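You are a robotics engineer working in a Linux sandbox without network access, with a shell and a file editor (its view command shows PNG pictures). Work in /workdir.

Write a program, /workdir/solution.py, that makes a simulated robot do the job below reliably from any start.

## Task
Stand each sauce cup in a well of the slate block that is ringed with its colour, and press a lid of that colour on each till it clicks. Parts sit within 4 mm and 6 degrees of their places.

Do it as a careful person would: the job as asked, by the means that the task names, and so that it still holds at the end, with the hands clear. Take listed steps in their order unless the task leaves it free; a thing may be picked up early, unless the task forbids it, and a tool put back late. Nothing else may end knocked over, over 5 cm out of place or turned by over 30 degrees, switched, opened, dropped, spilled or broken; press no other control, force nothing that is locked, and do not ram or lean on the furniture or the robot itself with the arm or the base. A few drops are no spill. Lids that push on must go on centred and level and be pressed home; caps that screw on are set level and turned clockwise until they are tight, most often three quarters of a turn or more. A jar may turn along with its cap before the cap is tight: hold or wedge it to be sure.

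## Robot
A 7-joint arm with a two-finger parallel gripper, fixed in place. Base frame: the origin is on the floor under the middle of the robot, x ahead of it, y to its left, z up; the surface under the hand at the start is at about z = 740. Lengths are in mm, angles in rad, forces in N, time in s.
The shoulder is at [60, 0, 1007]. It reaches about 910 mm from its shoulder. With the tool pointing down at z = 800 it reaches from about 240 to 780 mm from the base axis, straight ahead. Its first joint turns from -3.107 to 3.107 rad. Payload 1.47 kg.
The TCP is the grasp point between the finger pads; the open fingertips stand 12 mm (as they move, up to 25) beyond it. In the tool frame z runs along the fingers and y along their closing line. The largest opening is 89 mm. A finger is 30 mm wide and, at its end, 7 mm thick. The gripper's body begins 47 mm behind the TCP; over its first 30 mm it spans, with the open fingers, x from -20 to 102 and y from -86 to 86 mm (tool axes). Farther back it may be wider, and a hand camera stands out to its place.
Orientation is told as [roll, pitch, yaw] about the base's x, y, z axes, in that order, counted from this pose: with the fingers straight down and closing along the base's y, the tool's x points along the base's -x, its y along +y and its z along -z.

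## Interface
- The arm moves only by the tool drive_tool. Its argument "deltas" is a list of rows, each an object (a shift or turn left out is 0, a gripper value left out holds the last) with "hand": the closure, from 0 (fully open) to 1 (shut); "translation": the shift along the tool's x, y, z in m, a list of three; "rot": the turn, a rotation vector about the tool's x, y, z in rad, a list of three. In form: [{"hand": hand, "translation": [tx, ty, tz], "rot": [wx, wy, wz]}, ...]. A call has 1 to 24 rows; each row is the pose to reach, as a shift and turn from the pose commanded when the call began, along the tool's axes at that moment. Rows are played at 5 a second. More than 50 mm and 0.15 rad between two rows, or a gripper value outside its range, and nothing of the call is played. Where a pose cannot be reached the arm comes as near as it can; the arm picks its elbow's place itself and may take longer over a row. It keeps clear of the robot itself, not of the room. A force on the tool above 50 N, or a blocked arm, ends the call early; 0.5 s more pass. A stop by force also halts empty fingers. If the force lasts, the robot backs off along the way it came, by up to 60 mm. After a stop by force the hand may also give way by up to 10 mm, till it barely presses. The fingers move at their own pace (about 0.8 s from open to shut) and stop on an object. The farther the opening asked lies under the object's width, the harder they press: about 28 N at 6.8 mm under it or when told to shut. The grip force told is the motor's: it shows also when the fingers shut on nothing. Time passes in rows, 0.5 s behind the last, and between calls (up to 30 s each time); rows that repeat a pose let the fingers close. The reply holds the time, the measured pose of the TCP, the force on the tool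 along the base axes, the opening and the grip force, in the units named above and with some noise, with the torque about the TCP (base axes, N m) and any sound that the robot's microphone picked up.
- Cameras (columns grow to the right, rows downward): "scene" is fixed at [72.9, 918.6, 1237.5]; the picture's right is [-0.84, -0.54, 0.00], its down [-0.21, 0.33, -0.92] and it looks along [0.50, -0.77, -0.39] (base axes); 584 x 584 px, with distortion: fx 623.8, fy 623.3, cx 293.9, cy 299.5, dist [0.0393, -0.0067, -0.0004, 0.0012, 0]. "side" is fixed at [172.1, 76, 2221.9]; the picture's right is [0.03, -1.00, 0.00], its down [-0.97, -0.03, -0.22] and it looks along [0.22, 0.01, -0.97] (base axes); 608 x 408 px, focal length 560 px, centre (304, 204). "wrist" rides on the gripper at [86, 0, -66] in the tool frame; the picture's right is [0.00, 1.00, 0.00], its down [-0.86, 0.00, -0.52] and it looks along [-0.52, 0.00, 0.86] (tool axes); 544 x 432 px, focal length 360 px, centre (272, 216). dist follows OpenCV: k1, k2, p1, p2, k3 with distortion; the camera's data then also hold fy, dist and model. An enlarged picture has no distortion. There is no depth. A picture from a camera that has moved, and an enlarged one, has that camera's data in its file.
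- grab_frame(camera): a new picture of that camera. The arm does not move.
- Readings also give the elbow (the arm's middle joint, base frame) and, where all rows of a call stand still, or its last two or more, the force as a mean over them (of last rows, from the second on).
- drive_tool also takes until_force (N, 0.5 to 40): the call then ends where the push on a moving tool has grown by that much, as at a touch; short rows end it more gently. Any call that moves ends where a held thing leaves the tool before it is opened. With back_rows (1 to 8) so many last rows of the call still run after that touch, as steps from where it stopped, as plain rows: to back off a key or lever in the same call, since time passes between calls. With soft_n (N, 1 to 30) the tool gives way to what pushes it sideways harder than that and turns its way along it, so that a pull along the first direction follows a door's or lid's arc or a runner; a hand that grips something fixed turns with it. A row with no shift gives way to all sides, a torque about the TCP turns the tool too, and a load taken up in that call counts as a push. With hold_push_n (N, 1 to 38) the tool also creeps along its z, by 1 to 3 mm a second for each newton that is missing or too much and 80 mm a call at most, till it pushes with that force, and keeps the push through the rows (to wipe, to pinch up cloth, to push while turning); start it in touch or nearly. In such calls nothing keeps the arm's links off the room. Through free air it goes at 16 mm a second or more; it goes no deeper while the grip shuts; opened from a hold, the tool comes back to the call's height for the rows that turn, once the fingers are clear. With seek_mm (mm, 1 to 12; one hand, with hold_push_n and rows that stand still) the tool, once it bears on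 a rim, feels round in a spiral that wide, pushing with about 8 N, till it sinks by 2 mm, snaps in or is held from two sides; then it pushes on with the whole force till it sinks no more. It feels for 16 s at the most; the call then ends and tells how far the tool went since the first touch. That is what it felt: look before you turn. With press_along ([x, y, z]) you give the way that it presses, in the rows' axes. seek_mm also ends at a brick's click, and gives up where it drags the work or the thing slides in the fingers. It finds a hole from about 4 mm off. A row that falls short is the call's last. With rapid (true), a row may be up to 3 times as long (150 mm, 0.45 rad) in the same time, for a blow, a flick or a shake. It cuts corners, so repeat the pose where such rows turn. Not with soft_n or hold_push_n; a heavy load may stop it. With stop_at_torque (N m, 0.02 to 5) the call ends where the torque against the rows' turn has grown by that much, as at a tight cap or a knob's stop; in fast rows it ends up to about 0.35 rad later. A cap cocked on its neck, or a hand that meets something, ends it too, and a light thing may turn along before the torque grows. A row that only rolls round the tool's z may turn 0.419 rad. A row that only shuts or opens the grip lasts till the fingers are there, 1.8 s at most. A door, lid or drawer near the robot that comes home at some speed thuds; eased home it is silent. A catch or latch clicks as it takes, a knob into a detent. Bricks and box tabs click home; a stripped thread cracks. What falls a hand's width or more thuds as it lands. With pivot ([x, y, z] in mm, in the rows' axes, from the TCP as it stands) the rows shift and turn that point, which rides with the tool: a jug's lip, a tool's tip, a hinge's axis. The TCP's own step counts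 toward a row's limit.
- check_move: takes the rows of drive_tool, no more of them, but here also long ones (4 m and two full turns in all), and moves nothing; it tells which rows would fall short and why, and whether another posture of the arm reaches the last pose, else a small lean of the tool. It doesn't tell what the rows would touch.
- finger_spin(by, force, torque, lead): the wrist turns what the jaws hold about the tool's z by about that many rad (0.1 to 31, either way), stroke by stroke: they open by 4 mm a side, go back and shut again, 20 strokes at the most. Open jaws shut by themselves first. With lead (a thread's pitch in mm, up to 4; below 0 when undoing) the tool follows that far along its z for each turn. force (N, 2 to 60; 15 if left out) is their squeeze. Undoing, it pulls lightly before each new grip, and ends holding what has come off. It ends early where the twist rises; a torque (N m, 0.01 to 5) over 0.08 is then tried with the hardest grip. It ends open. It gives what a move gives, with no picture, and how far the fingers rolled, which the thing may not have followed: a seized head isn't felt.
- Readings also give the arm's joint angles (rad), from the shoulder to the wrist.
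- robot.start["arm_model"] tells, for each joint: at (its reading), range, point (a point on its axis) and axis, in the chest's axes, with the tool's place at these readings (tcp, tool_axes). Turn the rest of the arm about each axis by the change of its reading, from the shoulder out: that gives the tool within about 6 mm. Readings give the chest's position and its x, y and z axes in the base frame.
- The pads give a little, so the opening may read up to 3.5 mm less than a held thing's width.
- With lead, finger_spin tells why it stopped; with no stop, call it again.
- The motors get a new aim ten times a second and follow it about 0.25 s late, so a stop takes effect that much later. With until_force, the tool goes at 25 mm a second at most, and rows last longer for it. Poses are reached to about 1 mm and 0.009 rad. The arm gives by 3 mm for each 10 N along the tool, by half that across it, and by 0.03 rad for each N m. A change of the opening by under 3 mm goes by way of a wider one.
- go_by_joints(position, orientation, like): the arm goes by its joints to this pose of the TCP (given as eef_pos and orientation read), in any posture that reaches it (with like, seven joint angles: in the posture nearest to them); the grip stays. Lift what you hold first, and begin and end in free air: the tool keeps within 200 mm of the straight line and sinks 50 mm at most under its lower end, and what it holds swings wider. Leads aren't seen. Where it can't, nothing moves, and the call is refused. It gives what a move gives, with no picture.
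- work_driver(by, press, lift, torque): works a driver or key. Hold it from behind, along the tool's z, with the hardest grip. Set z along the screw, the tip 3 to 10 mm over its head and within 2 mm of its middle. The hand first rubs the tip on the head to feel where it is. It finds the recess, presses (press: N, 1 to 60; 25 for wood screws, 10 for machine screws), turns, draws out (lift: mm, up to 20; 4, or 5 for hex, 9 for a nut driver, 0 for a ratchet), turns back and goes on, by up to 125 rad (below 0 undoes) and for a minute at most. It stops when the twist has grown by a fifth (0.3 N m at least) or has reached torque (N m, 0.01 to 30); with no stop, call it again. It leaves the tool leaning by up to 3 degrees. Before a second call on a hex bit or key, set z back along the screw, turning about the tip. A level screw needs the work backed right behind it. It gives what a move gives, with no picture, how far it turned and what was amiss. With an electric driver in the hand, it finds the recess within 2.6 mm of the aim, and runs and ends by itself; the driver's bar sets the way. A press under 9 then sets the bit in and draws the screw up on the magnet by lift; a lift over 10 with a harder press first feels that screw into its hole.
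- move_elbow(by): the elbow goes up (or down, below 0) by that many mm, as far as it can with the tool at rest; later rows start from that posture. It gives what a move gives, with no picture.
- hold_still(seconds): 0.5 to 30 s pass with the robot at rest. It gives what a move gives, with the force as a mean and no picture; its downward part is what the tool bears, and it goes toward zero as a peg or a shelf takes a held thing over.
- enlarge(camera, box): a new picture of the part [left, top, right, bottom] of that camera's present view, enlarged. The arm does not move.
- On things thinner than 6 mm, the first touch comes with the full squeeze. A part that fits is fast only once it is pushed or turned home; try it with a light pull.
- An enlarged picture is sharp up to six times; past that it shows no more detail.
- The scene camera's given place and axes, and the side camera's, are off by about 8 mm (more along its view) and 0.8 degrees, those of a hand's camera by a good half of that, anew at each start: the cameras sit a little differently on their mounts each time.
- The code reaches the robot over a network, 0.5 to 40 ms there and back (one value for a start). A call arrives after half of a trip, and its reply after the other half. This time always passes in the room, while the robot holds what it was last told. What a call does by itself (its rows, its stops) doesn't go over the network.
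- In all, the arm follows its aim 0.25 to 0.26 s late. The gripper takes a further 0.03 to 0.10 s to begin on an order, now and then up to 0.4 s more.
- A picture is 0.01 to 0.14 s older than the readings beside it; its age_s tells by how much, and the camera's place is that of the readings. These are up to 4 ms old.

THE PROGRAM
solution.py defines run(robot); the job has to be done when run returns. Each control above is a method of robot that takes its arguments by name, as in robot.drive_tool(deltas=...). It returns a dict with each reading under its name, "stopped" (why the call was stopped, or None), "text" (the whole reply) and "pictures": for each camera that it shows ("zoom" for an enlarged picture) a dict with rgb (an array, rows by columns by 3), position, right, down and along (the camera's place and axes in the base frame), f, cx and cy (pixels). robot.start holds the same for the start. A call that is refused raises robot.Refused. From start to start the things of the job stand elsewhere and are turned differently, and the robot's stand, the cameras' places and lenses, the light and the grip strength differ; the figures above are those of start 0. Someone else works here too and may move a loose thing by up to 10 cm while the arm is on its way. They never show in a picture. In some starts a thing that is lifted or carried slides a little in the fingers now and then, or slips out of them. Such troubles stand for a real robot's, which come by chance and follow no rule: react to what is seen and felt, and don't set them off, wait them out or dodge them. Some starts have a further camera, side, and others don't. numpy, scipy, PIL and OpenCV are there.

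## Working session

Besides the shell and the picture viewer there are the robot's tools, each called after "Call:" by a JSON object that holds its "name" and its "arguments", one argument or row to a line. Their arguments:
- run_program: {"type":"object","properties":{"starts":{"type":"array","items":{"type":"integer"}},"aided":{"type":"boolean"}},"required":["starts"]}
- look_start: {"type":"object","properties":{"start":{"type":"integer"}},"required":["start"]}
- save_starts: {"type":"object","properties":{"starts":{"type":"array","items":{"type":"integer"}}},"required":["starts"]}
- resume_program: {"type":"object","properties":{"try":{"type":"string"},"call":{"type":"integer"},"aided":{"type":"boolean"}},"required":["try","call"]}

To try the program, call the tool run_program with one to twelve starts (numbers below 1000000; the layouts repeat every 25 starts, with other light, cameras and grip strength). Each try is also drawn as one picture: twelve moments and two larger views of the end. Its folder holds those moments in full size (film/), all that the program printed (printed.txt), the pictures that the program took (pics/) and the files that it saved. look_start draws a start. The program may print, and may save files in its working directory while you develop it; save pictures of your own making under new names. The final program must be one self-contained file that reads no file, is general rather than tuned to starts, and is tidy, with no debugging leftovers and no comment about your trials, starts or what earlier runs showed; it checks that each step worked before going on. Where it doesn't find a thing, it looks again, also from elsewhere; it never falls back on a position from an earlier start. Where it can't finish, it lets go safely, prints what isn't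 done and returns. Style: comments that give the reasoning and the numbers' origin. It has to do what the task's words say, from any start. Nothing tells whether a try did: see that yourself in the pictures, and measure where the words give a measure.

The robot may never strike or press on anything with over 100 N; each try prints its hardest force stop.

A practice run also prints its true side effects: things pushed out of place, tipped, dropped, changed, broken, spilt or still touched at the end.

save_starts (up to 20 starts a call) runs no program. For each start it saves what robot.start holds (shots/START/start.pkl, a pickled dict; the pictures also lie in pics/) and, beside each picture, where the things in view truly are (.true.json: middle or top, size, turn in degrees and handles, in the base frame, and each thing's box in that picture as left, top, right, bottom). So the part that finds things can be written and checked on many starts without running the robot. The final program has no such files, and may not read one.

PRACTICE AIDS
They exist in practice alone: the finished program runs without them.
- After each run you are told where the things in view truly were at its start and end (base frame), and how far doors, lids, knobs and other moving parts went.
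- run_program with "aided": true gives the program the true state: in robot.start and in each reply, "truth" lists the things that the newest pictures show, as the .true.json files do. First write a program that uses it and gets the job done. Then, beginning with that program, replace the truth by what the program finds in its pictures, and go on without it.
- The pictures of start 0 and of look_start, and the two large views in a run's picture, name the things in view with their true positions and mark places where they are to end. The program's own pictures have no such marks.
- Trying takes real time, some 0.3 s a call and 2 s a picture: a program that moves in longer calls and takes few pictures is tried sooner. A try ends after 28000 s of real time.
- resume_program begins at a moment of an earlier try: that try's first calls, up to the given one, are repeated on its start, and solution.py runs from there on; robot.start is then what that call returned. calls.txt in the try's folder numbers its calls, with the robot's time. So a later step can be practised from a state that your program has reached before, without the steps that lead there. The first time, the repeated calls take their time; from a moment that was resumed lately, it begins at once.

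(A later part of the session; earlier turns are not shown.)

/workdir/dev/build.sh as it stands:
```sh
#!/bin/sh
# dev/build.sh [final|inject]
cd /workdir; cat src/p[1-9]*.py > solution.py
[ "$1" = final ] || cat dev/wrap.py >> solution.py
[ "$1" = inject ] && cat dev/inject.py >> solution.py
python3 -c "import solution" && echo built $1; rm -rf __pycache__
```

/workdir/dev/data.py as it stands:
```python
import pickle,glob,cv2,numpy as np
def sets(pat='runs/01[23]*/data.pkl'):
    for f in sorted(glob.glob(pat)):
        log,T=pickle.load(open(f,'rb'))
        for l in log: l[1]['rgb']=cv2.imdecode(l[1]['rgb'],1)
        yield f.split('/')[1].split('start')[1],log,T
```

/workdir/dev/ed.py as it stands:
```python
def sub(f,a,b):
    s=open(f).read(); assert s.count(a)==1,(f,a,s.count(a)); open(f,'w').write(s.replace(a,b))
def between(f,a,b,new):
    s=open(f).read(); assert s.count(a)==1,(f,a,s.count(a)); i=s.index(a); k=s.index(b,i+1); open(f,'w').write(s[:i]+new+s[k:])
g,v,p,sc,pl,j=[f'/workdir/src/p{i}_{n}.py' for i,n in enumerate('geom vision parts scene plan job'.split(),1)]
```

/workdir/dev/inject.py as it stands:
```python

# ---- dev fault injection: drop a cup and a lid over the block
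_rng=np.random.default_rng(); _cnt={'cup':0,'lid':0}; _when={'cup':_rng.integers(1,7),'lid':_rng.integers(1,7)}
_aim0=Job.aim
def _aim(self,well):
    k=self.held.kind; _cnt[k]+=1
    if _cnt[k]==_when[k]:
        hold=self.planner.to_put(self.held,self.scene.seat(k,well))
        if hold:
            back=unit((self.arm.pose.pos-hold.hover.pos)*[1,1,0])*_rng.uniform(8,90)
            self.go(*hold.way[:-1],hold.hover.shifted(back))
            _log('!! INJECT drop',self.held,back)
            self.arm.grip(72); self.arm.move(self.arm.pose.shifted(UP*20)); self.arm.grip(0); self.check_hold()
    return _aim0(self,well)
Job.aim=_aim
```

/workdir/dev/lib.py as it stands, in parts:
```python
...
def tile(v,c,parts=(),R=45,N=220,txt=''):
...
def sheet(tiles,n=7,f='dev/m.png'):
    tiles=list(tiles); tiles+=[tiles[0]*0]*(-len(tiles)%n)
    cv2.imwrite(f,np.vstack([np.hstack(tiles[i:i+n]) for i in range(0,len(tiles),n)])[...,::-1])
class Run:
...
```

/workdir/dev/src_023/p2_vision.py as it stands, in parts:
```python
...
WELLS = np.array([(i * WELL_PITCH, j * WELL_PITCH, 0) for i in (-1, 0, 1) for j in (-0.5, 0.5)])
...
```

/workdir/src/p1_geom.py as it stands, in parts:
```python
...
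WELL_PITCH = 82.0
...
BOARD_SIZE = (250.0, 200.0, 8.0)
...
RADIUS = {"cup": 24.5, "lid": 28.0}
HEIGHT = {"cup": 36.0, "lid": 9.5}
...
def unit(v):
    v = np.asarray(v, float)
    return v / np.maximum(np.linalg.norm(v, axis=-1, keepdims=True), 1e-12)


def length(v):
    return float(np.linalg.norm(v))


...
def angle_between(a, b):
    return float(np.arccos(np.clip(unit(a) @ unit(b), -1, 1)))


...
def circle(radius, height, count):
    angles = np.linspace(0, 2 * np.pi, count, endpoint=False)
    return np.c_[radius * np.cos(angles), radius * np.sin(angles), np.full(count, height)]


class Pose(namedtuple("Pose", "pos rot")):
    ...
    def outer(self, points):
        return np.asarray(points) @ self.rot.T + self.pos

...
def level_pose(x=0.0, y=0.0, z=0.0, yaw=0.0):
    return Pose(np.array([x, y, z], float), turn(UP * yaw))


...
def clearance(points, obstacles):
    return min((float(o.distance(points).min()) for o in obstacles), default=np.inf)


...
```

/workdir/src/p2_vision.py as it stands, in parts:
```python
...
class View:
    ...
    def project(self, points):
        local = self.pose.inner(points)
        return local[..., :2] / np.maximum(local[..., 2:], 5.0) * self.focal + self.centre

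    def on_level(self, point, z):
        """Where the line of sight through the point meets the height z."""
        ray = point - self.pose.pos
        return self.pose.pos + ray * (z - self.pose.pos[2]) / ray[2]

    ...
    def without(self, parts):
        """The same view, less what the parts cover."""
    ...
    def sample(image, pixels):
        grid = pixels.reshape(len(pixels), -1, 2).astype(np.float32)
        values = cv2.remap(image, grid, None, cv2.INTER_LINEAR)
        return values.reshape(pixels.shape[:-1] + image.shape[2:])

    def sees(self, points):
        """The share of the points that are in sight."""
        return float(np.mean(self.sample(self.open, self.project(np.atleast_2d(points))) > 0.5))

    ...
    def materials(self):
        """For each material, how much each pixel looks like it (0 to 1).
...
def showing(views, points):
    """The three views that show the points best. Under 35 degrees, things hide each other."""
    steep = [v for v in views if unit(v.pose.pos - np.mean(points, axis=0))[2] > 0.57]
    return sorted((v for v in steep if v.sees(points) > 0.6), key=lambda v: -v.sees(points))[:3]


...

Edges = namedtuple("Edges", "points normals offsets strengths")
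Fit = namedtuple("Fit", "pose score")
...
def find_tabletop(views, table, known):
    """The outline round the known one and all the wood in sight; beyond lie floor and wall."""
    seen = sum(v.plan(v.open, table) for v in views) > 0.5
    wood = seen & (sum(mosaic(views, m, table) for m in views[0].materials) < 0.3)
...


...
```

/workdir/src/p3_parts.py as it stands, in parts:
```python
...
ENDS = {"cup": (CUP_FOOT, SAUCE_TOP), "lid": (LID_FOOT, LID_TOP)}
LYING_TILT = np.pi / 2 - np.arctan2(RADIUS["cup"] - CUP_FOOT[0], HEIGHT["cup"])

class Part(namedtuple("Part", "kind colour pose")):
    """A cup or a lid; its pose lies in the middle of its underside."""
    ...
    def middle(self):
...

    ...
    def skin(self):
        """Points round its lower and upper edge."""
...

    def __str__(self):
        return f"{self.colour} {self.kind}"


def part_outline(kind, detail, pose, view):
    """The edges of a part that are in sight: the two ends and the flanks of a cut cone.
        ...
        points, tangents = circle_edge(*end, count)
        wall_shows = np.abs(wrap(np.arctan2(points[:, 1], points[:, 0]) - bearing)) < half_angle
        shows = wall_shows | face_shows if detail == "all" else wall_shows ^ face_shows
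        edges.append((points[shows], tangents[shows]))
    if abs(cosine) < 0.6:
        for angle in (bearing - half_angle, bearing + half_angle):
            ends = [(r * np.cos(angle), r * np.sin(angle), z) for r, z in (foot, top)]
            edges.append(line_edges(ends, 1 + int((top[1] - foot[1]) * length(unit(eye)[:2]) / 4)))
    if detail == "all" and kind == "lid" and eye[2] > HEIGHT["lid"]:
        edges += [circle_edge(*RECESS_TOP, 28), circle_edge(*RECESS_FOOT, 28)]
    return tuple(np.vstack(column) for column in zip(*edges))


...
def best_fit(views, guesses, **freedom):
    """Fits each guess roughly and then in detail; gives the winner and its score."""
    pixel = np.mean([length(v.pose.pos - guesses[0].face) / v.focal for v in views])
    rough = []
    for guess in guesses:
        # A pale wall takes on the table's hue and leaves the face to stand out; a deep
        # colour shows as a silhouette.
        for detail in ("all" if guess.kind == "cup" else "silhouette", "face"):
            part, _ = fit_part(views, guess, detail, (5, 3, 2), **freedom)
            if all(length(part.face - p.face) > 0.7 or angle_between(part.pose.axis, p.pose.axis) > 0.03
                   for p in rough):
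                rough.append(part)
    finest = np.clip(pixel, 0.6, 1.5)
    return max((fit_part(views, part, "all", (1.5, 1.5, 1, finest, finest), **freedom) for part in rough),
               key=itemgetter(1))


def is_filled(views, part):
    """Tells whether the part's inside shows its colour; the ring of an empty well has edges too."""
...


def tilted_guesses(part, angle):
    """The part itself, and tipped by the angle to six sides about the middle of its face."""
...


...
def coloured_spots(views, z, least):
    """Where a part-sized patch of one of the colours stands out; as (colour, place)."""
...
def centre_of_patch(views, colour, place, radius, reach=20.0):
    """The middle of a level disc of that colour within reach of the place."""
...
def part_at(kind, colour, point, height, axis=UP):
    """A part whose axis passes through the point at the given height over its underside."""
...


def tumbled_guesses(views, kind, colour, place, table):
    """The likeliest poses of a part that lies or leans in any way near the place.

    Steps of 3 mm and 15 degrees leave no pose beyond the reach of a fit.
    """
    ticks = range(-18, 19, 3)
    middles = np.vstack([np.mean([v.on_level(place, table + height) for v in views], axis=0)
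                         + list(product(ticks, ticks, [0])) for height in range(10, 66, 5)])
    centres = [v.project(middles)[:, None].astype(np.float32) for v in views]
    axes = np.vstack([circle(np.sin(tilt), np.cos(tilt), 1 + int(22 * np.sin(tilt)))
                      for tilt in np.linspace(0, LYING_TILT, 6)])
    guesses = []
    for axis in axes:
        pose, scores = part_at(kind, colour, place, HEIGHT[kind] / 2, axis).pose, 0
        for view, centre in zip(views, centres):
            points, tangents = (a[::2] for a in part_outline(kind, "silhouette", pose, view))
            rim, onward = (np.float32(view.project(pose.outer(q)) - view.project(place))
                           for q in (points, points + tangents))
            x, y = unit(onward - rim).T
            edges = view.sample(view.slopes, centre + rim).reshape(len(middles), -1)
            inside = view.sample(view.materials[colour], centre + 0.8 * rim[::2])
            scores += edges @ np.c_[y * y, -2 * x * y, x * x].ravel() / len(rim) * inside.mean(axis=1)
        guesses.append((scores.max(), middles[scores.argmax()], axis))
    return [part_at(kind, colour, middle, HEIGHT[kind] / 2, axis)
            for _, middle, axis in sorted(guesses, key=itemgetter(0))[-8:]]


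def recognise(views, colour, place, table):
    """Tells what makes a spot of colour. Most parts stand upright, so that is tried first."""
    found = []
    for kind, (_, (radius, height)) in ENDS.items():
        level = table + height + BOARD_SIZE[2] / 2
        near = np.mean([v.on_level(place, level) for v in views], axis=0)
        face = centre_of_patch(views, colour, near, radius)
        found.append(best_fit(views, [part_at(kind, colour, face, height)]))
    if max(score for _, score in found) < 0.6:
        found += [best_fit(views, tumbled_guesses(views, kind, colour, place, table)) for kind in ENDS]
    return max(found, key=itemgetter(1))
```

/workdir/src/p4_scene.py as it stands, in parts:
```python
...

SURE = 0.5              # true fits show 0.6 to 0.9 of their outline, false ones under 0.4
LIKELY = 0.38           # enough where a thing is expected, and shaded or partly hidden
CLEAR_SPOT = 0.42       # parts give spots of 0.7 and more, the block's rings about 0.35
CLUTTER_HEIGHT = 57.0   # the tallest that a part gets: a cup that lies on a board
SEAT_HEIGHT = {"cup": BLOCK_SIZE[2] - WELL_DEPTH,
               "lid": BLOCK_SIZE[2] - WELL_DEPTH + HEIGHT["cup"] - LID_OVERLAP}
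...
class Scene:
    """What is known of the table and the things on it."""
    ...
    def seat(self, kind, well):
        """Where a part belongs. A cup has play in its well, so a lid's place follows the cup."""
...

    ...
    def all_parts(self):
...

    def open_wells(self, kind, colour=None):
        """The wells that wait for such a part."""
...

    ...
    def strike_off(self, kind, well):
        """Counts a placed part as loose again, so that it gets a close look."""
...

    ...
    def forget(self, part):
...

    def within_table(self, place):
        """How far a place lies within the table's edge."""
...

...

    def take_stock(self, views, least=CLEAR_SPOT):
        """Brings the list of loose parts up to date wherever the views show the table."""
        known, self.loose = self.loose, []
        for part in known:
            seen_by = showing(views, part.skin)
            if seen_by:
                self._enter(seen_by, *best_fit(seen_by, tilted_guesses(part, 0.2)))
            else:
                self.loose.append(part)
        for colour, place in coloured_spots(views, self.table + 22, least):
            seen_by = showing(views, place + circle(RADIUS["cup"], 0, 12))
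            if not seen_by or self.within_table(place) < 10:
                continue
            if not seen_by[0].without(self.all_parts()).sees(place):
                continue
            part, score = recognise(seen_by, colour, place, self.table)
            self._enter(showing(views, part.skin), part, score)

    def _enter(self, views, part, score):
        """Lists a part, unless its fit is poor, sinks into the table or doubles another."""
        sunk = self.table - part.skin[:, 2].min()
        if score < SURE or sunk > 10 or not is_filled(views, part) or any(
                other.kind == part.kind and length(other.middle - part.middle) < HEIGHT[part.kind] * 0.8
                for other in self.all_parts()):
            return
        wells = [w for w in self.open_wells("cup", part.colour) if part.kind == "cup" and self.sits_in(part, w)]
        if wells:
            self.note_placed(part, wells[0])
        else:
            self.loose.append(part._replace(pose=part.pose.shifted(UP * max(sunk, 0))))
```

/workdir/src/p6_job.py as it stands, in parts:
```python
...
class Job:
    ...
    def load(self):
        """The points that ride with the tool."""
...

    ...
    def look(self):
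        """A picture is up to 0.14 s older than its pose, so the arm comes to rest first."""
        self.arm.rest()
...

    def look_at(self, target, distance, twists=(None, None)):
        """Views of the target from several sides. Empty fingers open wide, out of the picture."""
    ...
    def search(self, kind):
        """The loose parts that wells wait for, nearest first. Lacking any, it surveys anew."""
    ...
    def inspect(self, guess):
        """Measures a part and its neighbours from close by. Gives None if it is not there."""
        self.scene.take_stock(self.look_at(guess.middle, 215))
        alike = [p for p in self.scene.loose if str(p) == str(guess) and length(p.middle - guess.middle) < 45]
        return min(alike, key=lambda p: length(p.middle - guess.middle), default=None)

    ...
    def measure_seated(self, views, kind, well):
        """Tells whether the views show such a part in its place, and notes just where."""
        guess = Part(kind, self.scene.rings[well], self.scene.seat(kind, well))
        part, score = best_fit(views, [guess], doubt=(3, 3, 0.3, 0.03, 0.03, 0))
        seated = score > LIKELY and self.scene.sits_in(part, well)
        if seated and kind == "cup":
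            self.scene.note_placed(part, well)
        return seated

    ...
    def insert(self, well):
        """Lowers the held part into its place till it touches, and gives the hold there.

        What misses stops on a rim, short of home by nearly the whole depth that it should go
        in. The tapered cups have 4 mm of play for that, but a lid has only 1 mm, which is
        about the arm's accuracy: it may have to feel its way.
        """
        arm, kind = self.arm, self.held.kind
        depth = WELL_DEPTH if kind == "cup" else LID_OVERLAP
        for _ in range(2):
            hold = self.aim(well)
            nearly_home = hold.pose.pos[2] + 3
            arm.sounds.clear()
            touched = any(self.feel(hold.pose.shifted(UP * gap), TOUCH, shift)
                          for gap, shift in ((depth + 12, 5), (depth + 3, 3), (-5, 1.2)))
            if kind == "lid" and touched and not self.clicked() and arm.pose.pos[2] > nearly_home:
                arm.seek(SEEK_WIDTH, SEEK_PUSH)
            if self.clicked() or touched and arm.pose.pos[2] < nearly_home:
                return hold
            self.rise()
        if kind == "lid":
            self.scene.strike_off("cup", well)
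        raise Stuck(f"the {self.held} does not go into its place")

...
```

```bash
cd /workdir/dev; python3 - <<'E'
from ed import *
sub(p,'''def recognise(views, colour, place, table):
    """Tells what makes a spot of colour. Most parts stand upright, so that is tried first."""
    found = []
''','''def recognise(views, colour, place, table, last_seen=None):
    """Tells what makes a spot of colour. Most parts stand upright, so that is tried first."""
    found = [best_fit(views, tilted_guesses(last_seen, 0.2))] if last_seen else []
''')
sub(sc,'''*best_fit(seen_by, tilted_guesses(part, 0.2)))''','''*recognise(seen_by, part.colour, part.middle, self.table, part))''')
sub(j,'''        if kind == "lid":
            self.scene.strike_off("cup", well)
''','''        # Something may have fallen on the place; listed as loose, it gets a close look.
        if kind == "lid":
            self.scene.strike_off("cup", well)
        else:
            self.scene.loose.append(self.held._replace(pose=self.scene.seat(kind, well)))
''')
E
cat > t_replay.py <<'E'
"""replays take_stock on the logged view sets; compares with the truth of the moment"""
from lib import *
import re
COL={'tartar':'cream','hot':'red','mustard':'yellow'}
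for name in sys.argv[1:]:
  for d in sorted(glob.glob('/workdir/runs/'+name)):
    r=Run(d.split('/')[-1]); L=open(r.dir+'/log.txt').read().splitlines(); sc=r.scene; sc.table=r.block.pos[2]
    sc.rings=eval(re.search(r"\['.*'\]",[l for l in L if 'get_to_know' in l][0]).group(0))
    sc.tabletop=find_tabletop([r[i] for i in range(8)],sc.table,sc.tabletop)
    T=[]; t0=time.time(); E=[]; cnt=0; said=set()
    for l in L:
        m=re.match(r'\[(\d+)\]\s+truth (\w+) .*(cup|lid) \((.*)\) (\d+)',l)
        if m: T.append((int(m[1]),COL.get(m[2],m[2]),m[3],np.array(eval(m[4])),int(m[5])))
    def err(part,n):
        t=min((t for t in T if t[0]<=n and t[1]==part.colour and t[2]==part.kind),key=lambda t:length(t[3]-part.middle))
        return length(t[3]-part.middle),abs(t[4]-np.degrees(part.tilt)),t
    for l in L:
        m=re.match(r'\[\d+\] (stand_cup|press_lid) \[(\d)\]',l)
        if m: k=m[1][-3:]; w=int(m[2]); sc.placed[k,w]=level_pose(*WELLS[w][:2],SEAT_HEIGHT[k])
        m=re.match(r'\[(\d+)\] (pick|inspect) \[(\w+ \w+) \[(.*?)\]',l)
        if m:
            c=np.array(m[4].split(),float); near=[q for q in sc.loose if length(q.middle-c)<25]
            if m[2]=='pick': sc.loose=[q for q in sc.loose if length(q.middle-c)>=25]
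            elif near: E.append(err(near[0],int(m[1]))[:2])
            elif '-> None' not in l: print('   lost',m[1],m[3])
        m=re.match(r'\[(\d+)\] take_stock \[\[(.*?)\](, [\d.]+)?',l)
        if m:
            n=int(m[1]); ids=[int(x) for x in re.findall(r'\d+',m[2])]
            cnt+=len(ids)>4
            if len(ids)>4 and cnt>3: continue
            sc.take_stock([r[i] for i in ids],float(m[3][2:]) if m[3] else CLEAR_SPOT)
            if n<70 and len(ids)>4: first=len(sc.loose)
            for q in sc.loose:
                e,a,t=err(q,n)
                if (e>9 or a>14) and id(q) not in said: said.add(id(q)); print('  ',n,len(ids),q,q.middle.round(),f'T{np.degrees(q.tilt):.0f} | T{t[4]} e{e:.0f}')
    E=np.array(E); print(d[-12:],'first',first,'max err',E.max(0).round(1),f'{time.time()-t0:.0f}s',flush=True)
E
cd ..; export OMP_NUM_THREADS=1; timeout 570 python3 dev/t_replay.py '025*' '024_start20*' > /tmp/a.txt & timeout 570 python3 /workdir/dev/t_replay.py '023*' '024_start2[12]*' > /tmp/b.txt; wait; cat /tmp/a.txt /tmp/b.txt
```

```text
   lost 144 red cup
025_start223 first 12 max err [2.  2.1] 20s
   lost 87 cream cup
   lost 501 red lid
025_start226 first 12 max err [1.1 1.4] 15s
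   lost 117 red cup
   lost 423 cream lid
025_start229 first 12 max err [1.3 2. ] 11s
   lost 445 cream lid
025_start230 first 12 max err [0.8 1. ] 18s
025_start232 first 12 max err [2.1 2. ] 18s
025_start234 first 12 max err [1.3 2.1] 14s
   49 8 cream cup [364. 725. 797.] T79 | T0 e355
   lost 84 red cup
024_start200 first 13 max err [1.7 1.7] 8s
024_start201 first 12 max err [1.4 1. ] 13s
   49 8 cream cup [365. 656. 765.] T58 | T0 e380
   327 2 cream cup [ 714. -270.  775.] T2 | T2 e252
024_start202 first 13 max err [1.4 3.7] 10s
023_start203 first 12 max err [1.  1.5] 12s
023_start204 first 12 max err [1.2 1.5] 13s
023_start205 first 12 max err [1.  1.7] 9s
023_start207 first 12 max err [1.9 1.7] 12s
   lost 100 yellow cup
   359 2 cream cup [ 705. -310.  777.] T0 | T1 e275
023_start209 first 12 max err [1.3 2.3] 14s
023_start210 first 12 max err [1.  3.6] 13s
023_start213 first 12 max err [1.3 1.4] 10s
023_start214 first 12 max err [1.3 1.3] 8s
   353 2 red cup [ 469. -336.  774.] T0 | T1 e323
023_start216 first 12 max err [1.3 1.4] 14s
023_start217 first 11 max err [1.8 2.6] 15s
023_start220 first 12 max err [2.1 2.2] 10s
023_start221 first 12 max err [1.7 1.8] 6s
024_start218 first 12 max err [1.5 1.3] 6s
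024_start219 first 12 max err [1.5 1.7] 7s
024_start222 first 12 max err [1.7 1.2] 8s
024_start223 first 12 max err [1.5 2.8] 13s
024_start224 first 12 max err [1.5 1.8] 11s
```

```bash
cd /workdir; cat > dev/t_fp.py <<'E'
from lib import *
T=[]
for name in ('024_start200','024_start202','023_start217'):
    r=Run(name); sc=r.scene; sc.table=r.block.pos[2]; sc.rings=['red']*6; V=[r[i] for i in range(8)]
    sc.tabletop=find_tabletop(V,sc.table,sc.tabletop); print(sc.tabletop.min(0),sc.tabletop.max(0))
    def en(vs,part,score):
        if score<.6 or part.tilt>.5:
            print(name,len(vs),part,part.middle,round(score,2),is_filled(vs,part),sc.within_table(part.middle)); T.extend(tile(v,part.middle,R=70,N=160) for v in vs[:1])
        Scene._enter(sc,vs,part,score)
    sc._enter=en; sc.take_stock(V)
sheet(T,7)
E
python3 dev/t_fp.py; grep -m1 take_stock runs/023_start217/log.txt | cut -c1-700
```

```text
[ 196. -640.] [992. 848.]
024_start200 1 cream cup [363.8  724.95 797.19] 0.51 True 49.95854742123055
024_start200 1 cream cup [283.84 666.64 747.68] 0.42 True 11.804040794560999
[ 196. -690.] [990. 804.]
024_start202 1 cream lid [267.05 609.23 750.7 ] 0.53 True 25.142681385236703
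024_start202 1 cream cup [364.67 655.91 763.99] 0.54 True 112.78228650322839
[ 196. -790.] [990. 704.]
023_start217 2 red lid [ 566.6  -468.63  741.54] 0.51 True 321.3673095703125
023_start217 3 red lid [ 610.96 -352.23  751.28] 0.52 True 363.1820162560269
023_start217 2 cream lid [ 683.73 -489.79  746.1 ] 0.48 True 231.4120648643184
023_start217 3 cream lid [ 406.73 -345.81  745.33] 0.56 True 210.72991943359375
023_start217 3 cream lid [ 557.68 -253.84  754.17] 0.54 True 361.68359375
023_start217 3 yellow lid [ 426.78 -152.73  743.53] 0.56 True 230.77642822265625
[49] take_stock [[V0, V1, V2, V3, V4, V5, V6, V7]] -> None red cup [562.9 207.4 766. ] T3.3; red lid [ 566.6 -468.7  748. ] T5.1; red lid [ 611.  -352.2  751.3] T7.1; red cup [719.9 329.6 764.4] T22.1; cream cup [729.1 -11.1 759.7] T3.0; cream cup [544.5 335.7 763. ] T14.3; cream cup [704.9 153.7 766.9] T4.0; cream lid [ 406.7 -345.8  745.9] T0.6; cream lid [ 557.7 -253.8  754.2] T3.3; yellow lid [ 426.7 -152.7  747.2] T3.5; yellow cup [403.5 141.2 759. ] T0.7 5.5s
```

View /workdir/dev/m.png

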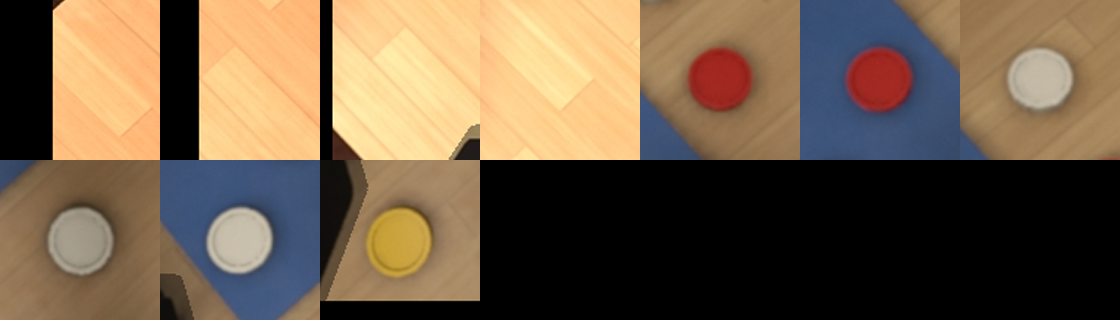

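```bash
cd /workdir; python3 - <<'E'
import re,glob,numpy as np
for f in sorted(glob.glob('/workdir/runs/02[345]*/log.txt')):
    L=open(f).read().splitlines(); ins=[];held=[];conf=[];seat=[];blk=[]; weak=[]
    for i,l in enumerate(L):
        m=re.search(r'weak (\w+ \w+ \[.*?\]).* ([\d.]+)$',l)
        if m: weak.append((m[1],float(m[2])))
        m=re.search(r'inspect .* -> (\w+ \w+) \[(.*?)\]',l)
        if m:
            c=np.array(m[2].split(),float)
            ins+=[s for w,s in weak[-12:] if w.startswith(m[1]) and np.linalg.norm(np.array(w.split('[')[1][:-1].split(),float)[:2]-c[:2])<.15]
        if '   fit' in l:
            s=float(l.split()[-1]); nx=L[i+1]
            if 'measure_held' in nx: held.append(s)
            elif 'measure_seated' in nx: seat.append(s)
            elif '!!' not in nx and 'fit' not in nx: conf.append(s)
        if '   block' in l: blk.append(float(l.split()[2]))
    print(f[-20:-8],'inspect',sorted(ins)[:2],'confirm',sorted(conf)[:2],'held',sorted(held)[:2],'seated',sorted(seat)[:2],'block',min(blk))
E
```

```text
023_start203 inspect [] confirm [0.76, 0.76] held [0.69, 0.7] seated [0.57, 0.62] block 0.93
023_start204 inspect [0.59] confirm [0.74, 0.75] held [0.67, 0.7] seated [0.58, 0.59] block 0.88
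023_start205 inspect [] confirm [0.78, 0.78] held [0.76, 0.76] seated [0.65, 0.65] block 0.96
023_start207 inspect [] confirm [0.73, 0.77] held [0.72, 0.74] seated [0.59, 0.64] block 0.75
023_start209 inspect [] confirm [0.73, 0.78] held [0.73, 0.76] seated [0.53, 0.65] block 0.43
023_start210 inspect [] confirm [0.74, 0.76] held [0.76, 0.78] seated [0.66, 0.67] block 0.39
023_start213 inspect [] confirm [0.75, 0.75] held [0.71, 0.74] seated [0.53, 0.59] block 0.95
023_start214 inspect [] confirm [0.71, 0.75] held [0.76, 0.76] seated [0.62, 0.64] block 0.47
023_start216 inspect [0.53] confirm [0.62, 0.65] held [0.57, 0.61] seated [0.55, 0.63] block 0.86
023_start217 inspect [0.61, 0.62] confirm [0.66, 0.67] held [0.58, 0.62] seated [0.46, 0.47] block 0.52
023_start220 inspect [0.6] confirm [0.72, 0.72] held [0.68, 0.72] seated [0.59, 0.61] block 0.75
023_start221 inspect [] confirm [0.76, 0.8] held [0.63, 0.8] seated [0.63, 0.65] block 0.33
024_start200 inspect [0.56] confirm [0.46, 0.53] held [0.72, 0.73] seated [0.61, 0.64] block 0.83
024_start201 inspect [0.6] confirm [0.63, 0.66] held [0.66, 0.67] seated [0.55, 0.61] block 0.85
024_start202 inspect [] confirm [0.68, 0.71] held [0.66, 0.68] seated [0.56, 0.57] block 0.93
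024_start218 inspect [] confirm [0.75, 0.76] held [0.79, 0.79] seated [0.61, 0.62] block 0.82
024_start219 inspect [] confirm [0.74, 0.76] held [0.73, 0.74] seated [0.56, 0.58] block 0.72
024_start222 inspect [] confirm [0.69, 0.72] held [0.64, 0.66] seated [0.5, 0.57] block 0.55
024_start223 inspect [] confirm [0.76, 0.77] held [0.69, 0.69] seated [0.59, 0.63] block 0.93
024_start224 inspect [0.59] confirm [0.74, 0.76] held [0.65, 0.69] seated [0.56, 0.59] block 0.89
025_start223 inspect [] confirm [0.76, 0.76] held [0.72, 0.73] seated [0.59, 0.61] block 0.81
025_start226 inspect [] confirm [0.69, 0.76] held [0.71, 0.74] seated [0.6, 0.64] block 0.82
025_start229 inspect [] confirm [0.72, 0.73] held [0.7, 0.72] seated [0.54, 0.58] block 0.84
025_start230 inspect [0.54, 0.62] confirm [0.73, 0.75] held [0.72, 0.74] seated [0.59, 0.66] block 0.8
025_start232 inspect [] confirm [0.68, 0.72] held [0.65, 0.77] seated [0.65, 0.66] block 0.8
025_start234 inspect [] confirm [0.7, 0.76] held [0.7, 0.71] seated [0.56, 0.58] block 0.43
```

```bash
cd /workdir; cat > dev/t_blur.py <<'E'
from lib import *
def q(rgb):
    g=rgb.astype(np.float32).mean(2)
    def gm(s):
        b=cv2.GaussianBlur(g,(0,0),s); return np.hypot(*np.gradient(b))
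    a,b=gm(.7),gm(2.); m=(b>np.percentile(b,98))&(a>=cv2.dilate(a,np.ones((3,3))))
    R=np.percentile(a[m]/b[m],30); s2=(4-R*R*.49)/(R*R-1)
    noise=np.median(np.abs(g-cv2.medianBlur(g,3))[b<np.percentile(b,40)]+0); noise=np.std((g-cv2.GaussianBlur(g,(0,0),1))[b<np.percentile(b,30)])
    return np.sqrt(max(s2,0)),noise,np.median(g)
o=[]
for f in glob.glob('shots/*/start.pkl'): o.append((*q(pickle.load(open(f,'rb'))['pictures']['wrist']['rgb']),int(f.split('/')[1])))
for d in glob.glob('runs/02[345]*'):
    r=Run(d[5:]); o.append((*q(r[2].rgb),int(d[-3:])))
o=np.array(o)
for k in range(3):
    s=o[np.argsort(o[:,k])]; print(np.percentile(o[:,k],[0,25,50,75,100]),[(int(x[3]),round(x[k],2)) for x in (s[-8:] if k<2 else s[:8])])
print(o[o[:,3]==217])
E
python3 dev/t_blur.py | sed 's/np.float64//g'
```

```text
[0.38 0.51 0.63 0.74 1.12] [(104, (0.92)), (114, (0.94)), (10, (0.96)), (14, (1.0)), (105, (1.01)), (9, (1.04)), (217, (1.11)), (7, (1.12))]
[0.64 0.81 0.96 1.29 2.11] [(13, (1.6)), (101, (1.63)), (21, (1.64)), (232, (1.72)), (218, (1.78)), (210, (1.8)), (205, (1.87)), (221, (2.11))]
[ 73.67  92.33  99.67 108.33 146.  ] [(117, (73.67)), (102, (76.0)), (216, (78.67)), (16, (84.33)), (223, (85.33)), (226, (85.33)), (205, (85.33)), (223, (85.33))]
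[[  1.11   0.71 104.   217.  ]]
```

```bash
cd /workdir/dev; python3 - <<'E'
from ed import *
sub(p,'''    if detail == "all" and kind == "lid" and eye[2] > HEIGHT["lid"]:
''','''    # From farther off, the recess's wall is narrower than a pixel.
    if detail == "all" and kind == "lid" and eye[2] > HEIGHT["lid"] and length(eye) < 360:
''')
s=open(p).read(); i=s.index('def recognise(')
open(p,'w').write(s[:i]+'''def recognise(views, colour, place, table, last_seen=None):
    """Tells what makes a spot of colour; gives the part and its score.

    Most parts stand upright, so that is tried first. What was last seen there has the
    benefit of the doubt.
    """
    found = []
    for kind, (_, (radius, height)) in ENDS.items():
        level = table + height + BOARD_SIZE[2] / 2
        near = np.mean([v.on_level(place, level) for v in views], axis=0)
        face = centre_of_patch(views, colour, near, radius)
        found.append(best_fit(views, [part_at(kind, colour, face, height)]))
    if max(score for _, score in found) < GOOD:
        found += [best_fit(views, tumbled_guesses(views, kind, colour, place, table))
                  for kind in ENDS]
    if last_seen:
        part, score = best_fit(views, tilted_guesses(last_seen, 0.2))
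        rival, rival_score = max(found, key=itemgetter(1))
        if rival.kind == part.kind and length(rival.middle - part.middle) < 8 and rival_score > score:
            part, score = rival, rival_score
        found.append((part, score + SURE - LIKELY))
    return max(found, key=itemgetter(1))
''')
sub(sc,'''SURE = 0.5              # true fits show 0.6 to 0.9 of their outline, false ones under 0.4
LIKELY = 0.38           # enough where a thing is expected, and shaded or partly hidden
''','')
sub(v,'''Edges = namedtuple(''','''# A fit's score is the share of its outline that shows.
GOOD = 0.6              # true fits in sharp pictures score 0.6 to 0.9
SURE = 0.5              # false ones seldom score more
LIKELY = 0.38           # enough where a thing is expected, but blurred, shaded or partly hidden

Edges = namedtuple(''')
sub(p,'''    def __str__(self):''','''    def overlaps(self, other):
        """Tells whether it reaches into the other by more than a fit may be off."""
        core = np.vstack([circle(14, z, 8) for z in np.arange(ENDS[self.kind][1][1], 4, -8)])
        twin = self.kind == other.kind and length(self.middle - other.middle) < 0.8 * HEIGHT[self.kind]
        return twin or clearance(self.pose.outer(core), [other.solid]) < -2.5

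    def __str__(self):''')
between(sc,'''        """Lists a part, unless''','''        wells = [w''','''        """Lists a part, unless its fit is poor or sinks into the table or another part."""
        sunk = self.table - part.skin[:, 2].min()
        if (score < SURE or sunk > 10 or not is_filled(views, part)
                or any(map(part.overlaps, self.all_parts()))):
            return
''')
sub(j,'''        self.scene.take_stock(self.look_at(guess.middle, 215))
''','''        self.scene.forget(guess)        # and for good, should no view of it be had
        views = self.look_at(guess.middle, 215)
        self.scene.loose.insert(0, guess)
        self.scene.take_stock(views)
''')
E
cd ..; python3 dev/t_fp.py; sed -i 's/length(q.middle-c)<25\]/length(q.middle-c)<45 and str(q)==m[3]]/' dev/t_replay.py; export OMP_NUM_THREADS=1; timeout 570 python3 dev/t_replay.py '025*' '024_start20*' > /tmp/a.txt & timeout 570 python3 /workdir/dev/t_replay.py '023*' '024_start2[12]*' > /tmp/b.txt; wait; cat /tmp/a.txt /tmp/b.txt
```

```text
[ 196. -640.] [992. 848.]
024_start200 1 cream cup [363.8  724.95 797.19] 0.51 True 49.95854742123055
024_start200 1 cream cup [283.84 666.64 747.68] 0.42 True 11.804040794560999
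[ 196. -690.] [990. 804.]
024_start202 1 cream lid [267.05 609.23 750.7 ] 0.53 True 25.142681385236703
024_start202 1 cream cup [364.67 655.91 763.99] 0.54 True 112.78228650322839
[ 196. -790.] [990. 704.]
025_start223 first 12 max err [2.  8.3] 22s
   lost 87 cream cup
025_start226 first 12 max err [1.1 1.4] 24s
025_start229 first 12 max err [1.3 2. ] 12s
025_start230 first 12 max err [0.8 1. ] 25s
025_start232 first 12 max err [2.1 2. ] 23s
025_start234 first 12 max err [1.3 2.1] 16s
   49 8 cream cup [364. 725. 797.] T79 | T0 e355
   lost 84 red cup
024_start200 first 13 max err [1.7 1.7] 13s
024_start201 first 12 max err [1.4 1. ] 15s
   49 8 cream cup [365. 656. 765.] T58 | T0 e380
024_start202 first 13 max err [1.4 3.7] 9s
023_start203 first 12 max err [1.  1.5] 12s
023_start204 first 12 max err [1.2 1.5] 11s
023_start205 first 12 max err [1.  1.7] 13s
023_start207 first 12 max err [1.9 1.7] 15s
023_start209 first 12 max err [1.3 2.3] 17s
023_start210 first 12 max err [1.  3.6] 17s
023_start213 first 12 max err [1.3 1.4] 16s
023_start214 first 12 max err [1.3 1.3] 11s
023_start216 first 12 max err [1.3 1.4] 13s
023_start217 first 12 max err [1.8 2.6] 10s
023_start220 first 12 max err [2.  2.2] 9s
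023_start221 first 12 max err [1.7 1.8] 10s
024_start218 first 12 max err [1.5 1.3] 7s
024_start219 first 12 max err [1.5 1.6] 7s
024_start222 first 12 max err [1.7 1.2] 7s
024_start223 first 12 max err [1.5 2.8] 15s
024_start224 first 12 max err [1.5 1.8] 10s
```

```bash
cd /workdir; sed -i "s/print('   lost',m\[1\],m\[3\])/print('   lost',m[1],m[3],c,[(str(q),q.middle.round(),round(np.degrees(q.tilt))) for q in sc.loose if length(q.middle-c)<90])/; s/elif near: E.append(err(near\[0\],int(m\[1\]))\[:2\])/elif near:\n                e=err(near[0],int(m[1])); E.append(e[:2])\n                if e[1]>4: print('   off',m[1],near[0],near[0].middle,np.degrees(near[0].tilt),e)/" dev/t_replay.py; python3 dev/t_replay.py 025_start22[36] 024_start200; grep -A3 '!! aim' runs/024_start200/log.txt | cut -c1-120;  grep -B3 '!! aim' runs/024_start200/log.txt | cut -c1-120
```

```text
   off 144 red cup [578.22 -25.66 787.63] 8.297765950828497 (1.7747438257913448, np.float64(8.297765950828497), (131, 'red', 'cup', array([578., -25., 786.]), 0))
025_start223 first 12 max err [2.  8.3] 22s
   lost 87 cream cup [584.2 -60.8 758.5] []
025_start226 first 12 max err [1.1 1.4] 21s
   49 8 cream cup [364. 725. 797.] T79 | T0 e355
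   lost 84 red cup [518.6  38.  758.6] []
024_start200 first 13 max err [1.7 1.7] 13s
```

```bash
cd /workdir; grep -m1 -B4 -A12 '!!' runs/024_start200/log.txt | cut -c1-130; cat > dev/t_one.py <<'E'
from lib import *
import re
name,n,colour=sys.argv[1:4]; c=np.array(sys.argv[4:7],float)
r=Run(name); l=[l for l in open(r.dir+'/log.txt') if l.startswith(f'[{n}] take_stock')][0]
V=[r[int(x)] for x in re.findall(r'V(\d+)',l)]; T=[]
print([v.sees(c+circle(24,0,12)) for v in V])
for kind in ENDS:
    G=tumbled_guesses(V,kind,colour,c,740)
    for g in G[::-1]:
        p,s=best_fit(V,[g]); print(kind,g.middle.round(),round(np.degrees(g.tilt)),'->',p.middle.round(),round(np.degrees(p.tilt)),round(s,2),is_filled(V,p))
sheet([tile(v,c,R=80,N=300) for v in V],2)
E
python3 dev/t_one.py 025_start226 87 cream 584.2 -60.8 758.5
```

```text
[73] feel [[518.6  38.4 828.6] lean2 tw0.44 sl257, 4.00, 5] -> False at [518.9  38.2 828.6] F [-0.3  0.2 -0.9] [] op 47.5 0.0s
[74]       truth hot sauce cup (518.0, 37.0, 790.0) 2
[74] feel [[518.6  38.4 819.6] lean2 tw0.44 sl258, 4.00, 3] -> False at [518.5  38.  820.1] F [ 0.3 -0.9 -0.3] [] op 47.5 0.0s
[75]       truth hot sauce cup (519.0, 35.0, 770.0) 0
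[75] !! feel the red cup is not in the fingers
[76] recover [] -> None  0.0s
[84]    weak red cup [515.   35.3 765.7] T21.2 True 0.56
[84] take_stock [[V17, V18]] -> None cream cup [419.6 375.9 758.8] T0.3; yellow cup [619.5 484.7 762.1] T12.3; cream cup [714.6 34
[84] inspect [red cup [518.6  38.  758.6] T0.0] -> red cup [515.   35.3 765.7] T21.2  0.6s
[85] to_grip [red cup [515.   35.3 765.7] T21.2] -> Hold([524.4  35.2 795. ] lean13 tw-0.11 sl199 op65.0 way1)  0.3s
[89]    fit [V19] 1 red cup [515.2  35.5 765.6] T21.2 d [ 0.2  0.2 -0.1] 0.46
[90] feel [[524.4  35.2 807. ] lean13 tw-0.11 sl197, 4.00, 5] -> False at [525.4  34.4 806.8] F [-1.1  0.1  0. ] [] op 64.7 0.0s
[91] feel [[524.4  35.2 795. ] lean13 tw-0.11 sl199, 4.00, 3] -> False at [524.2  35.4 795.8] F [-1.2 -0.5 -0.7] [] op 64.7 0.0s
[93]    fit [V20] 1 red cup [515.3  36.  765.7] T21.9 d [ 0.4  0.6 -0.1] 0.53
[94]       truth hot sauce cup (519.0, 36.0, 770.0) 0
[95]       truth hot sauce cup (519.0, 37.0, 837.0) 0
[95] pick [red cup [515.   35.3 765.7] T21.2] -> None held [-0.2 -0.  20.4] ax [  8.9   0.  -56.6] op 47.9 J [ 0.1  0.3 -0.1  2.  
[1.0, 1.0]
cup [575. -50. 775.] 32 -> [577. -49. 776.] 30 0.28 True
cup [595. -66. 805.] 64 -> [598. -66. 807.] 67 0.3 True
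cup [575. -50. 775.] 81 -> [577. -49. 777.] 68 0.33 True
cup [575. -50. 775.] 16 -> [580. -49. 778.] 10 0.33 True
cup [575. -50. 775.] 64 -> [575. -48. 774.] 59 0.29 True
cup [578. -52. 780.] 16 -> [587. -52. 786.] 1 0.83 True
cup [584. -57. 790.] 81 -> [586. -55. 790.] 79 0.34 True
cup [592. -61. 800.] 81 -> [596. -61. 803.] 85 0.32 True
lid [573. -48. 770.] 81 -> [569. -48. 771.] 76 0.23 True
lid [575. -50. 775.] 81 -> [575. -50. 777.] 78 0.26 True
lid [578. -52. 780.] 81 -> [576. -49. 778.] 77 0.24 True
lid [584. -54. 785.] 48 -> [583. -57. 788.] 45 0.24 True
lid [578. -52. 780.] 64 -> [579. -53. 780.] 57 0.3 True
lid [578. -52. 780.] 64 -> [577. -50. 778.] 67 0.3 True
lid [587. -57. 790.] 81 -> [584. -54. 785.] 77 0.29 True
lid [587. -54. 785.] 64 -> [582. -52. 783.] 66 0.27 True
```

View /workdir/dev/m.png

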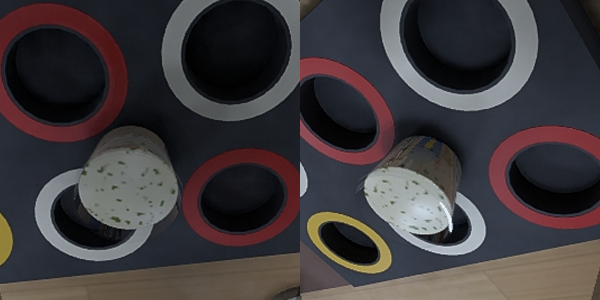

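```bash
cd /workdir/dev; python3 - <<'E'
from ed import *
sub(p,'ticks = range(-18, 19, 3)','ticks = range(-27, 28, 3)')
between(p,'''            points, tangents = (a[::2]''','''        guesses.append((scores.max()''','''            points, tangents = (a[::2] for a in part_outline(kind, BOLD[kind], pose, view))
            rim, onward = (np.float32(view.project(pose.outer(q)) - view.project(place))
                           for q in (points, points + tangents))
            x, y = unit(onward - rim).T
            slopes = view.sample(view.slopes, centre + rim).reshape(len(middles), -1)
            across = slopes @ np.float32(np.c_[y * y, -2 * x * y, x * x].ravel()) / len(rim)
            filling = view.sample(view.materials[colour], centre + 0.6 * rim[::3]).mean(axis=1)
            scores += across * np.minimum(filling, 0.6)
''')
sub(p,'''LYING_TILT =''','''BOLD = {"cup": "all", "lid": "silhouette"}      # the edges that lie well apart
LYING_TILT =''')
sub(p,'''("all" if guess.kind == "cup" else "silhouette", "face")''','''(BOLD[guess.kind], "face")''')
s=open(p).read(); i=s.index('def recognise(')
open(p,'w').write(s[:i]+'''def recognise(views, colour, place, table, expected):
    """Tells what makes a spot of colour; gives the part and its score.

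    Most parts stand upright, so that is tried first. expected holds the fits of what should
    be there; a fit that agrees with one of them has the benefit of the doubt.
    """
    found = []
    for kind, (_, (radius, height)) in ENDS.items():
        level = table + height + BOARD_SIZE[2] / 2
        near = np.mean([v.on_level(place, level) for v in views], axis=0)
        face = centre_of_patch(views, colour, near, radius)
        found.append(best_fit(views, [part_at(kind, colour, face, height)]))
    if max(score for _, score in found) < GOOD:
        for kind in ENDS:
            part, _ = best_fit(views, tumbled_guesses(views, kind, colour, place, table))
            found.append(best_fit(views, tilted_guesses(part, 0.2)))

    def benefit(part):
        return (SURE - LIKELY) * any(
            part.kind == other.kind and length(part.middle - other.middle) < 4
            and angle_between(part.pose.axis, other.pose.axis) < 0.1 for other, _ in expected)

    return max(((part, score + benefit(part)) for part, score in found + expected), key=itemgetter(1))
''')
between(sc,'''    def take_stock(''','''        sunk = self.table''','''    def fit_seated(self, views, kind, colour, well):
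        """The fit of a part that is held level and at its height by the well."""
        guess = Part(kind, colour, self.seat(kind, well))
        return best_fit(views, [guess], doubt=(3, 3, 0.3, 0.03, 0.03, 0))

    def take_stock(self, views, least=CLEAR_SPOT):
        """Brings the list of loose parts up to date wherever the views show the table."""
        known, self.loose = self.loose, []
        for part in known:
            seen_by = showing(views, part.skin)
            if seen_by:
                again = best_fit(seen_by, tilted_guesses(part, 0.2))
                self._identify(seen_by, part.colour, part.middle, [again])
            else:
                self.loose.append(part)
        for colour, place in coloured_spots(views, self.table + 22, least):
            seen_by = showing(views, place + circle(RADIUS["cup"], 0, 12))
            if (seen_by and self.within_table(place) > 10
                    and seen_by[0].without(self.all_parts()).sees(place)):
                self._identify(seen_by, colour, place, [])

    def _identify(self, views, colour, place, expected):
        """A cup that slips from the fingers may also have dropped right into a well."""
        seated = [self.fit_seated(views, "cup", colour, well) for well in self.open_wells("cup")
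                  if length(self.seat("cup", well).pos - place) < WELL_PITCH / 2]
        self._enter(views, *recognise(views, colour, place, self.table, expected + seated))

    def _enter(self, views, part, score):
        """Lists a part, unless its fit is poor or sinks into the table or another part."""
''')
sub(j,'''        guess = Part(kind, self.scene.rings[well], self.scene.seat(kind, well))
        part, score = best_fit(views, [guess], doubt=(3, 3, 0.3, 0.03, 0.03, 0))
''','''        part, score = self.scene.fit_seated(views, kind, self.scene.rings[well], well)
''')
E
cd ..;  export OMP_NUM_THREADS=1; timeout 570 python3 dev/t_replay.py '025*' '024_start20*' > /tmp/a.txt & timeout 570 python3 /workdir/dev/t_replay.py '023*' '024_start2[12]*' > /tmp/b.txt; wait; cat /tmp/a.txt /tmp/b.txt
```

```text
025_start223 first 12 max err [2.  2.1] 28s
025_start226 first 12 max err [1.1 1.4] 34s
025_start229 first 12 max err [1.3 2. ] 12s
025_start230 first 12 max err [0.8 1. ] 23s
025_start232 first 12 max err [2.1 2. ] 25s
025_start234 first 12 max err [1.3 2.1] 14s
   49 8 cream cup [365. 726. 808.] T80 | T0 e358
   lost 84 red cup [518.6  38.  758.6] []
024_start200 first 13 max err [1.7 1.7] 14s
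024_start201 first 12 max err [1.4 1. ] 17s
   49 8 cream cup [296. 603. 774.] T106 | T0 e380
024_start202 first 13 max err [1.4 3.7] 9s
023_start203 first 12 max err [1.  1.5] 12s
023_start204 first 12 max err [1.2 1.5] 12s
023_start205 first 12 max err [1.  1.7] 15s
023_start207 first 12 max err [1.9 1.7] 18s
023_start209 first 12 max err [1.3 2.3] 16s
023_start210 first 12 max err [1.  3.6] 16s
023_start213 first 12 max err [1.3 1.4] 15s
023_start214 first 12 max err [1.3 1.3] 9s
023_start216 first 12 max err [1.3 1.4] 13s
023_start217 first 12 max err [1.8 2.6] 11s
023_start220 first 12 max err [2.  2.2] 8s
023_start221 first 12 max err [1.8 1.8] 9s
024_start218 first 12 max err [1.5 1.3] 7s
024_start219 first 12 max err [1.5 1.6] 6s
024_start222 first 12 max err [1.7 1.2] 6s
024_start223 first 12 max err [1.5 2.8] 16s
024_start224 first 12 max err [1.5 1.8] 11s
```

```bash
cd /workdir/dev; ./build.sh inject
```

```text
built inject
```

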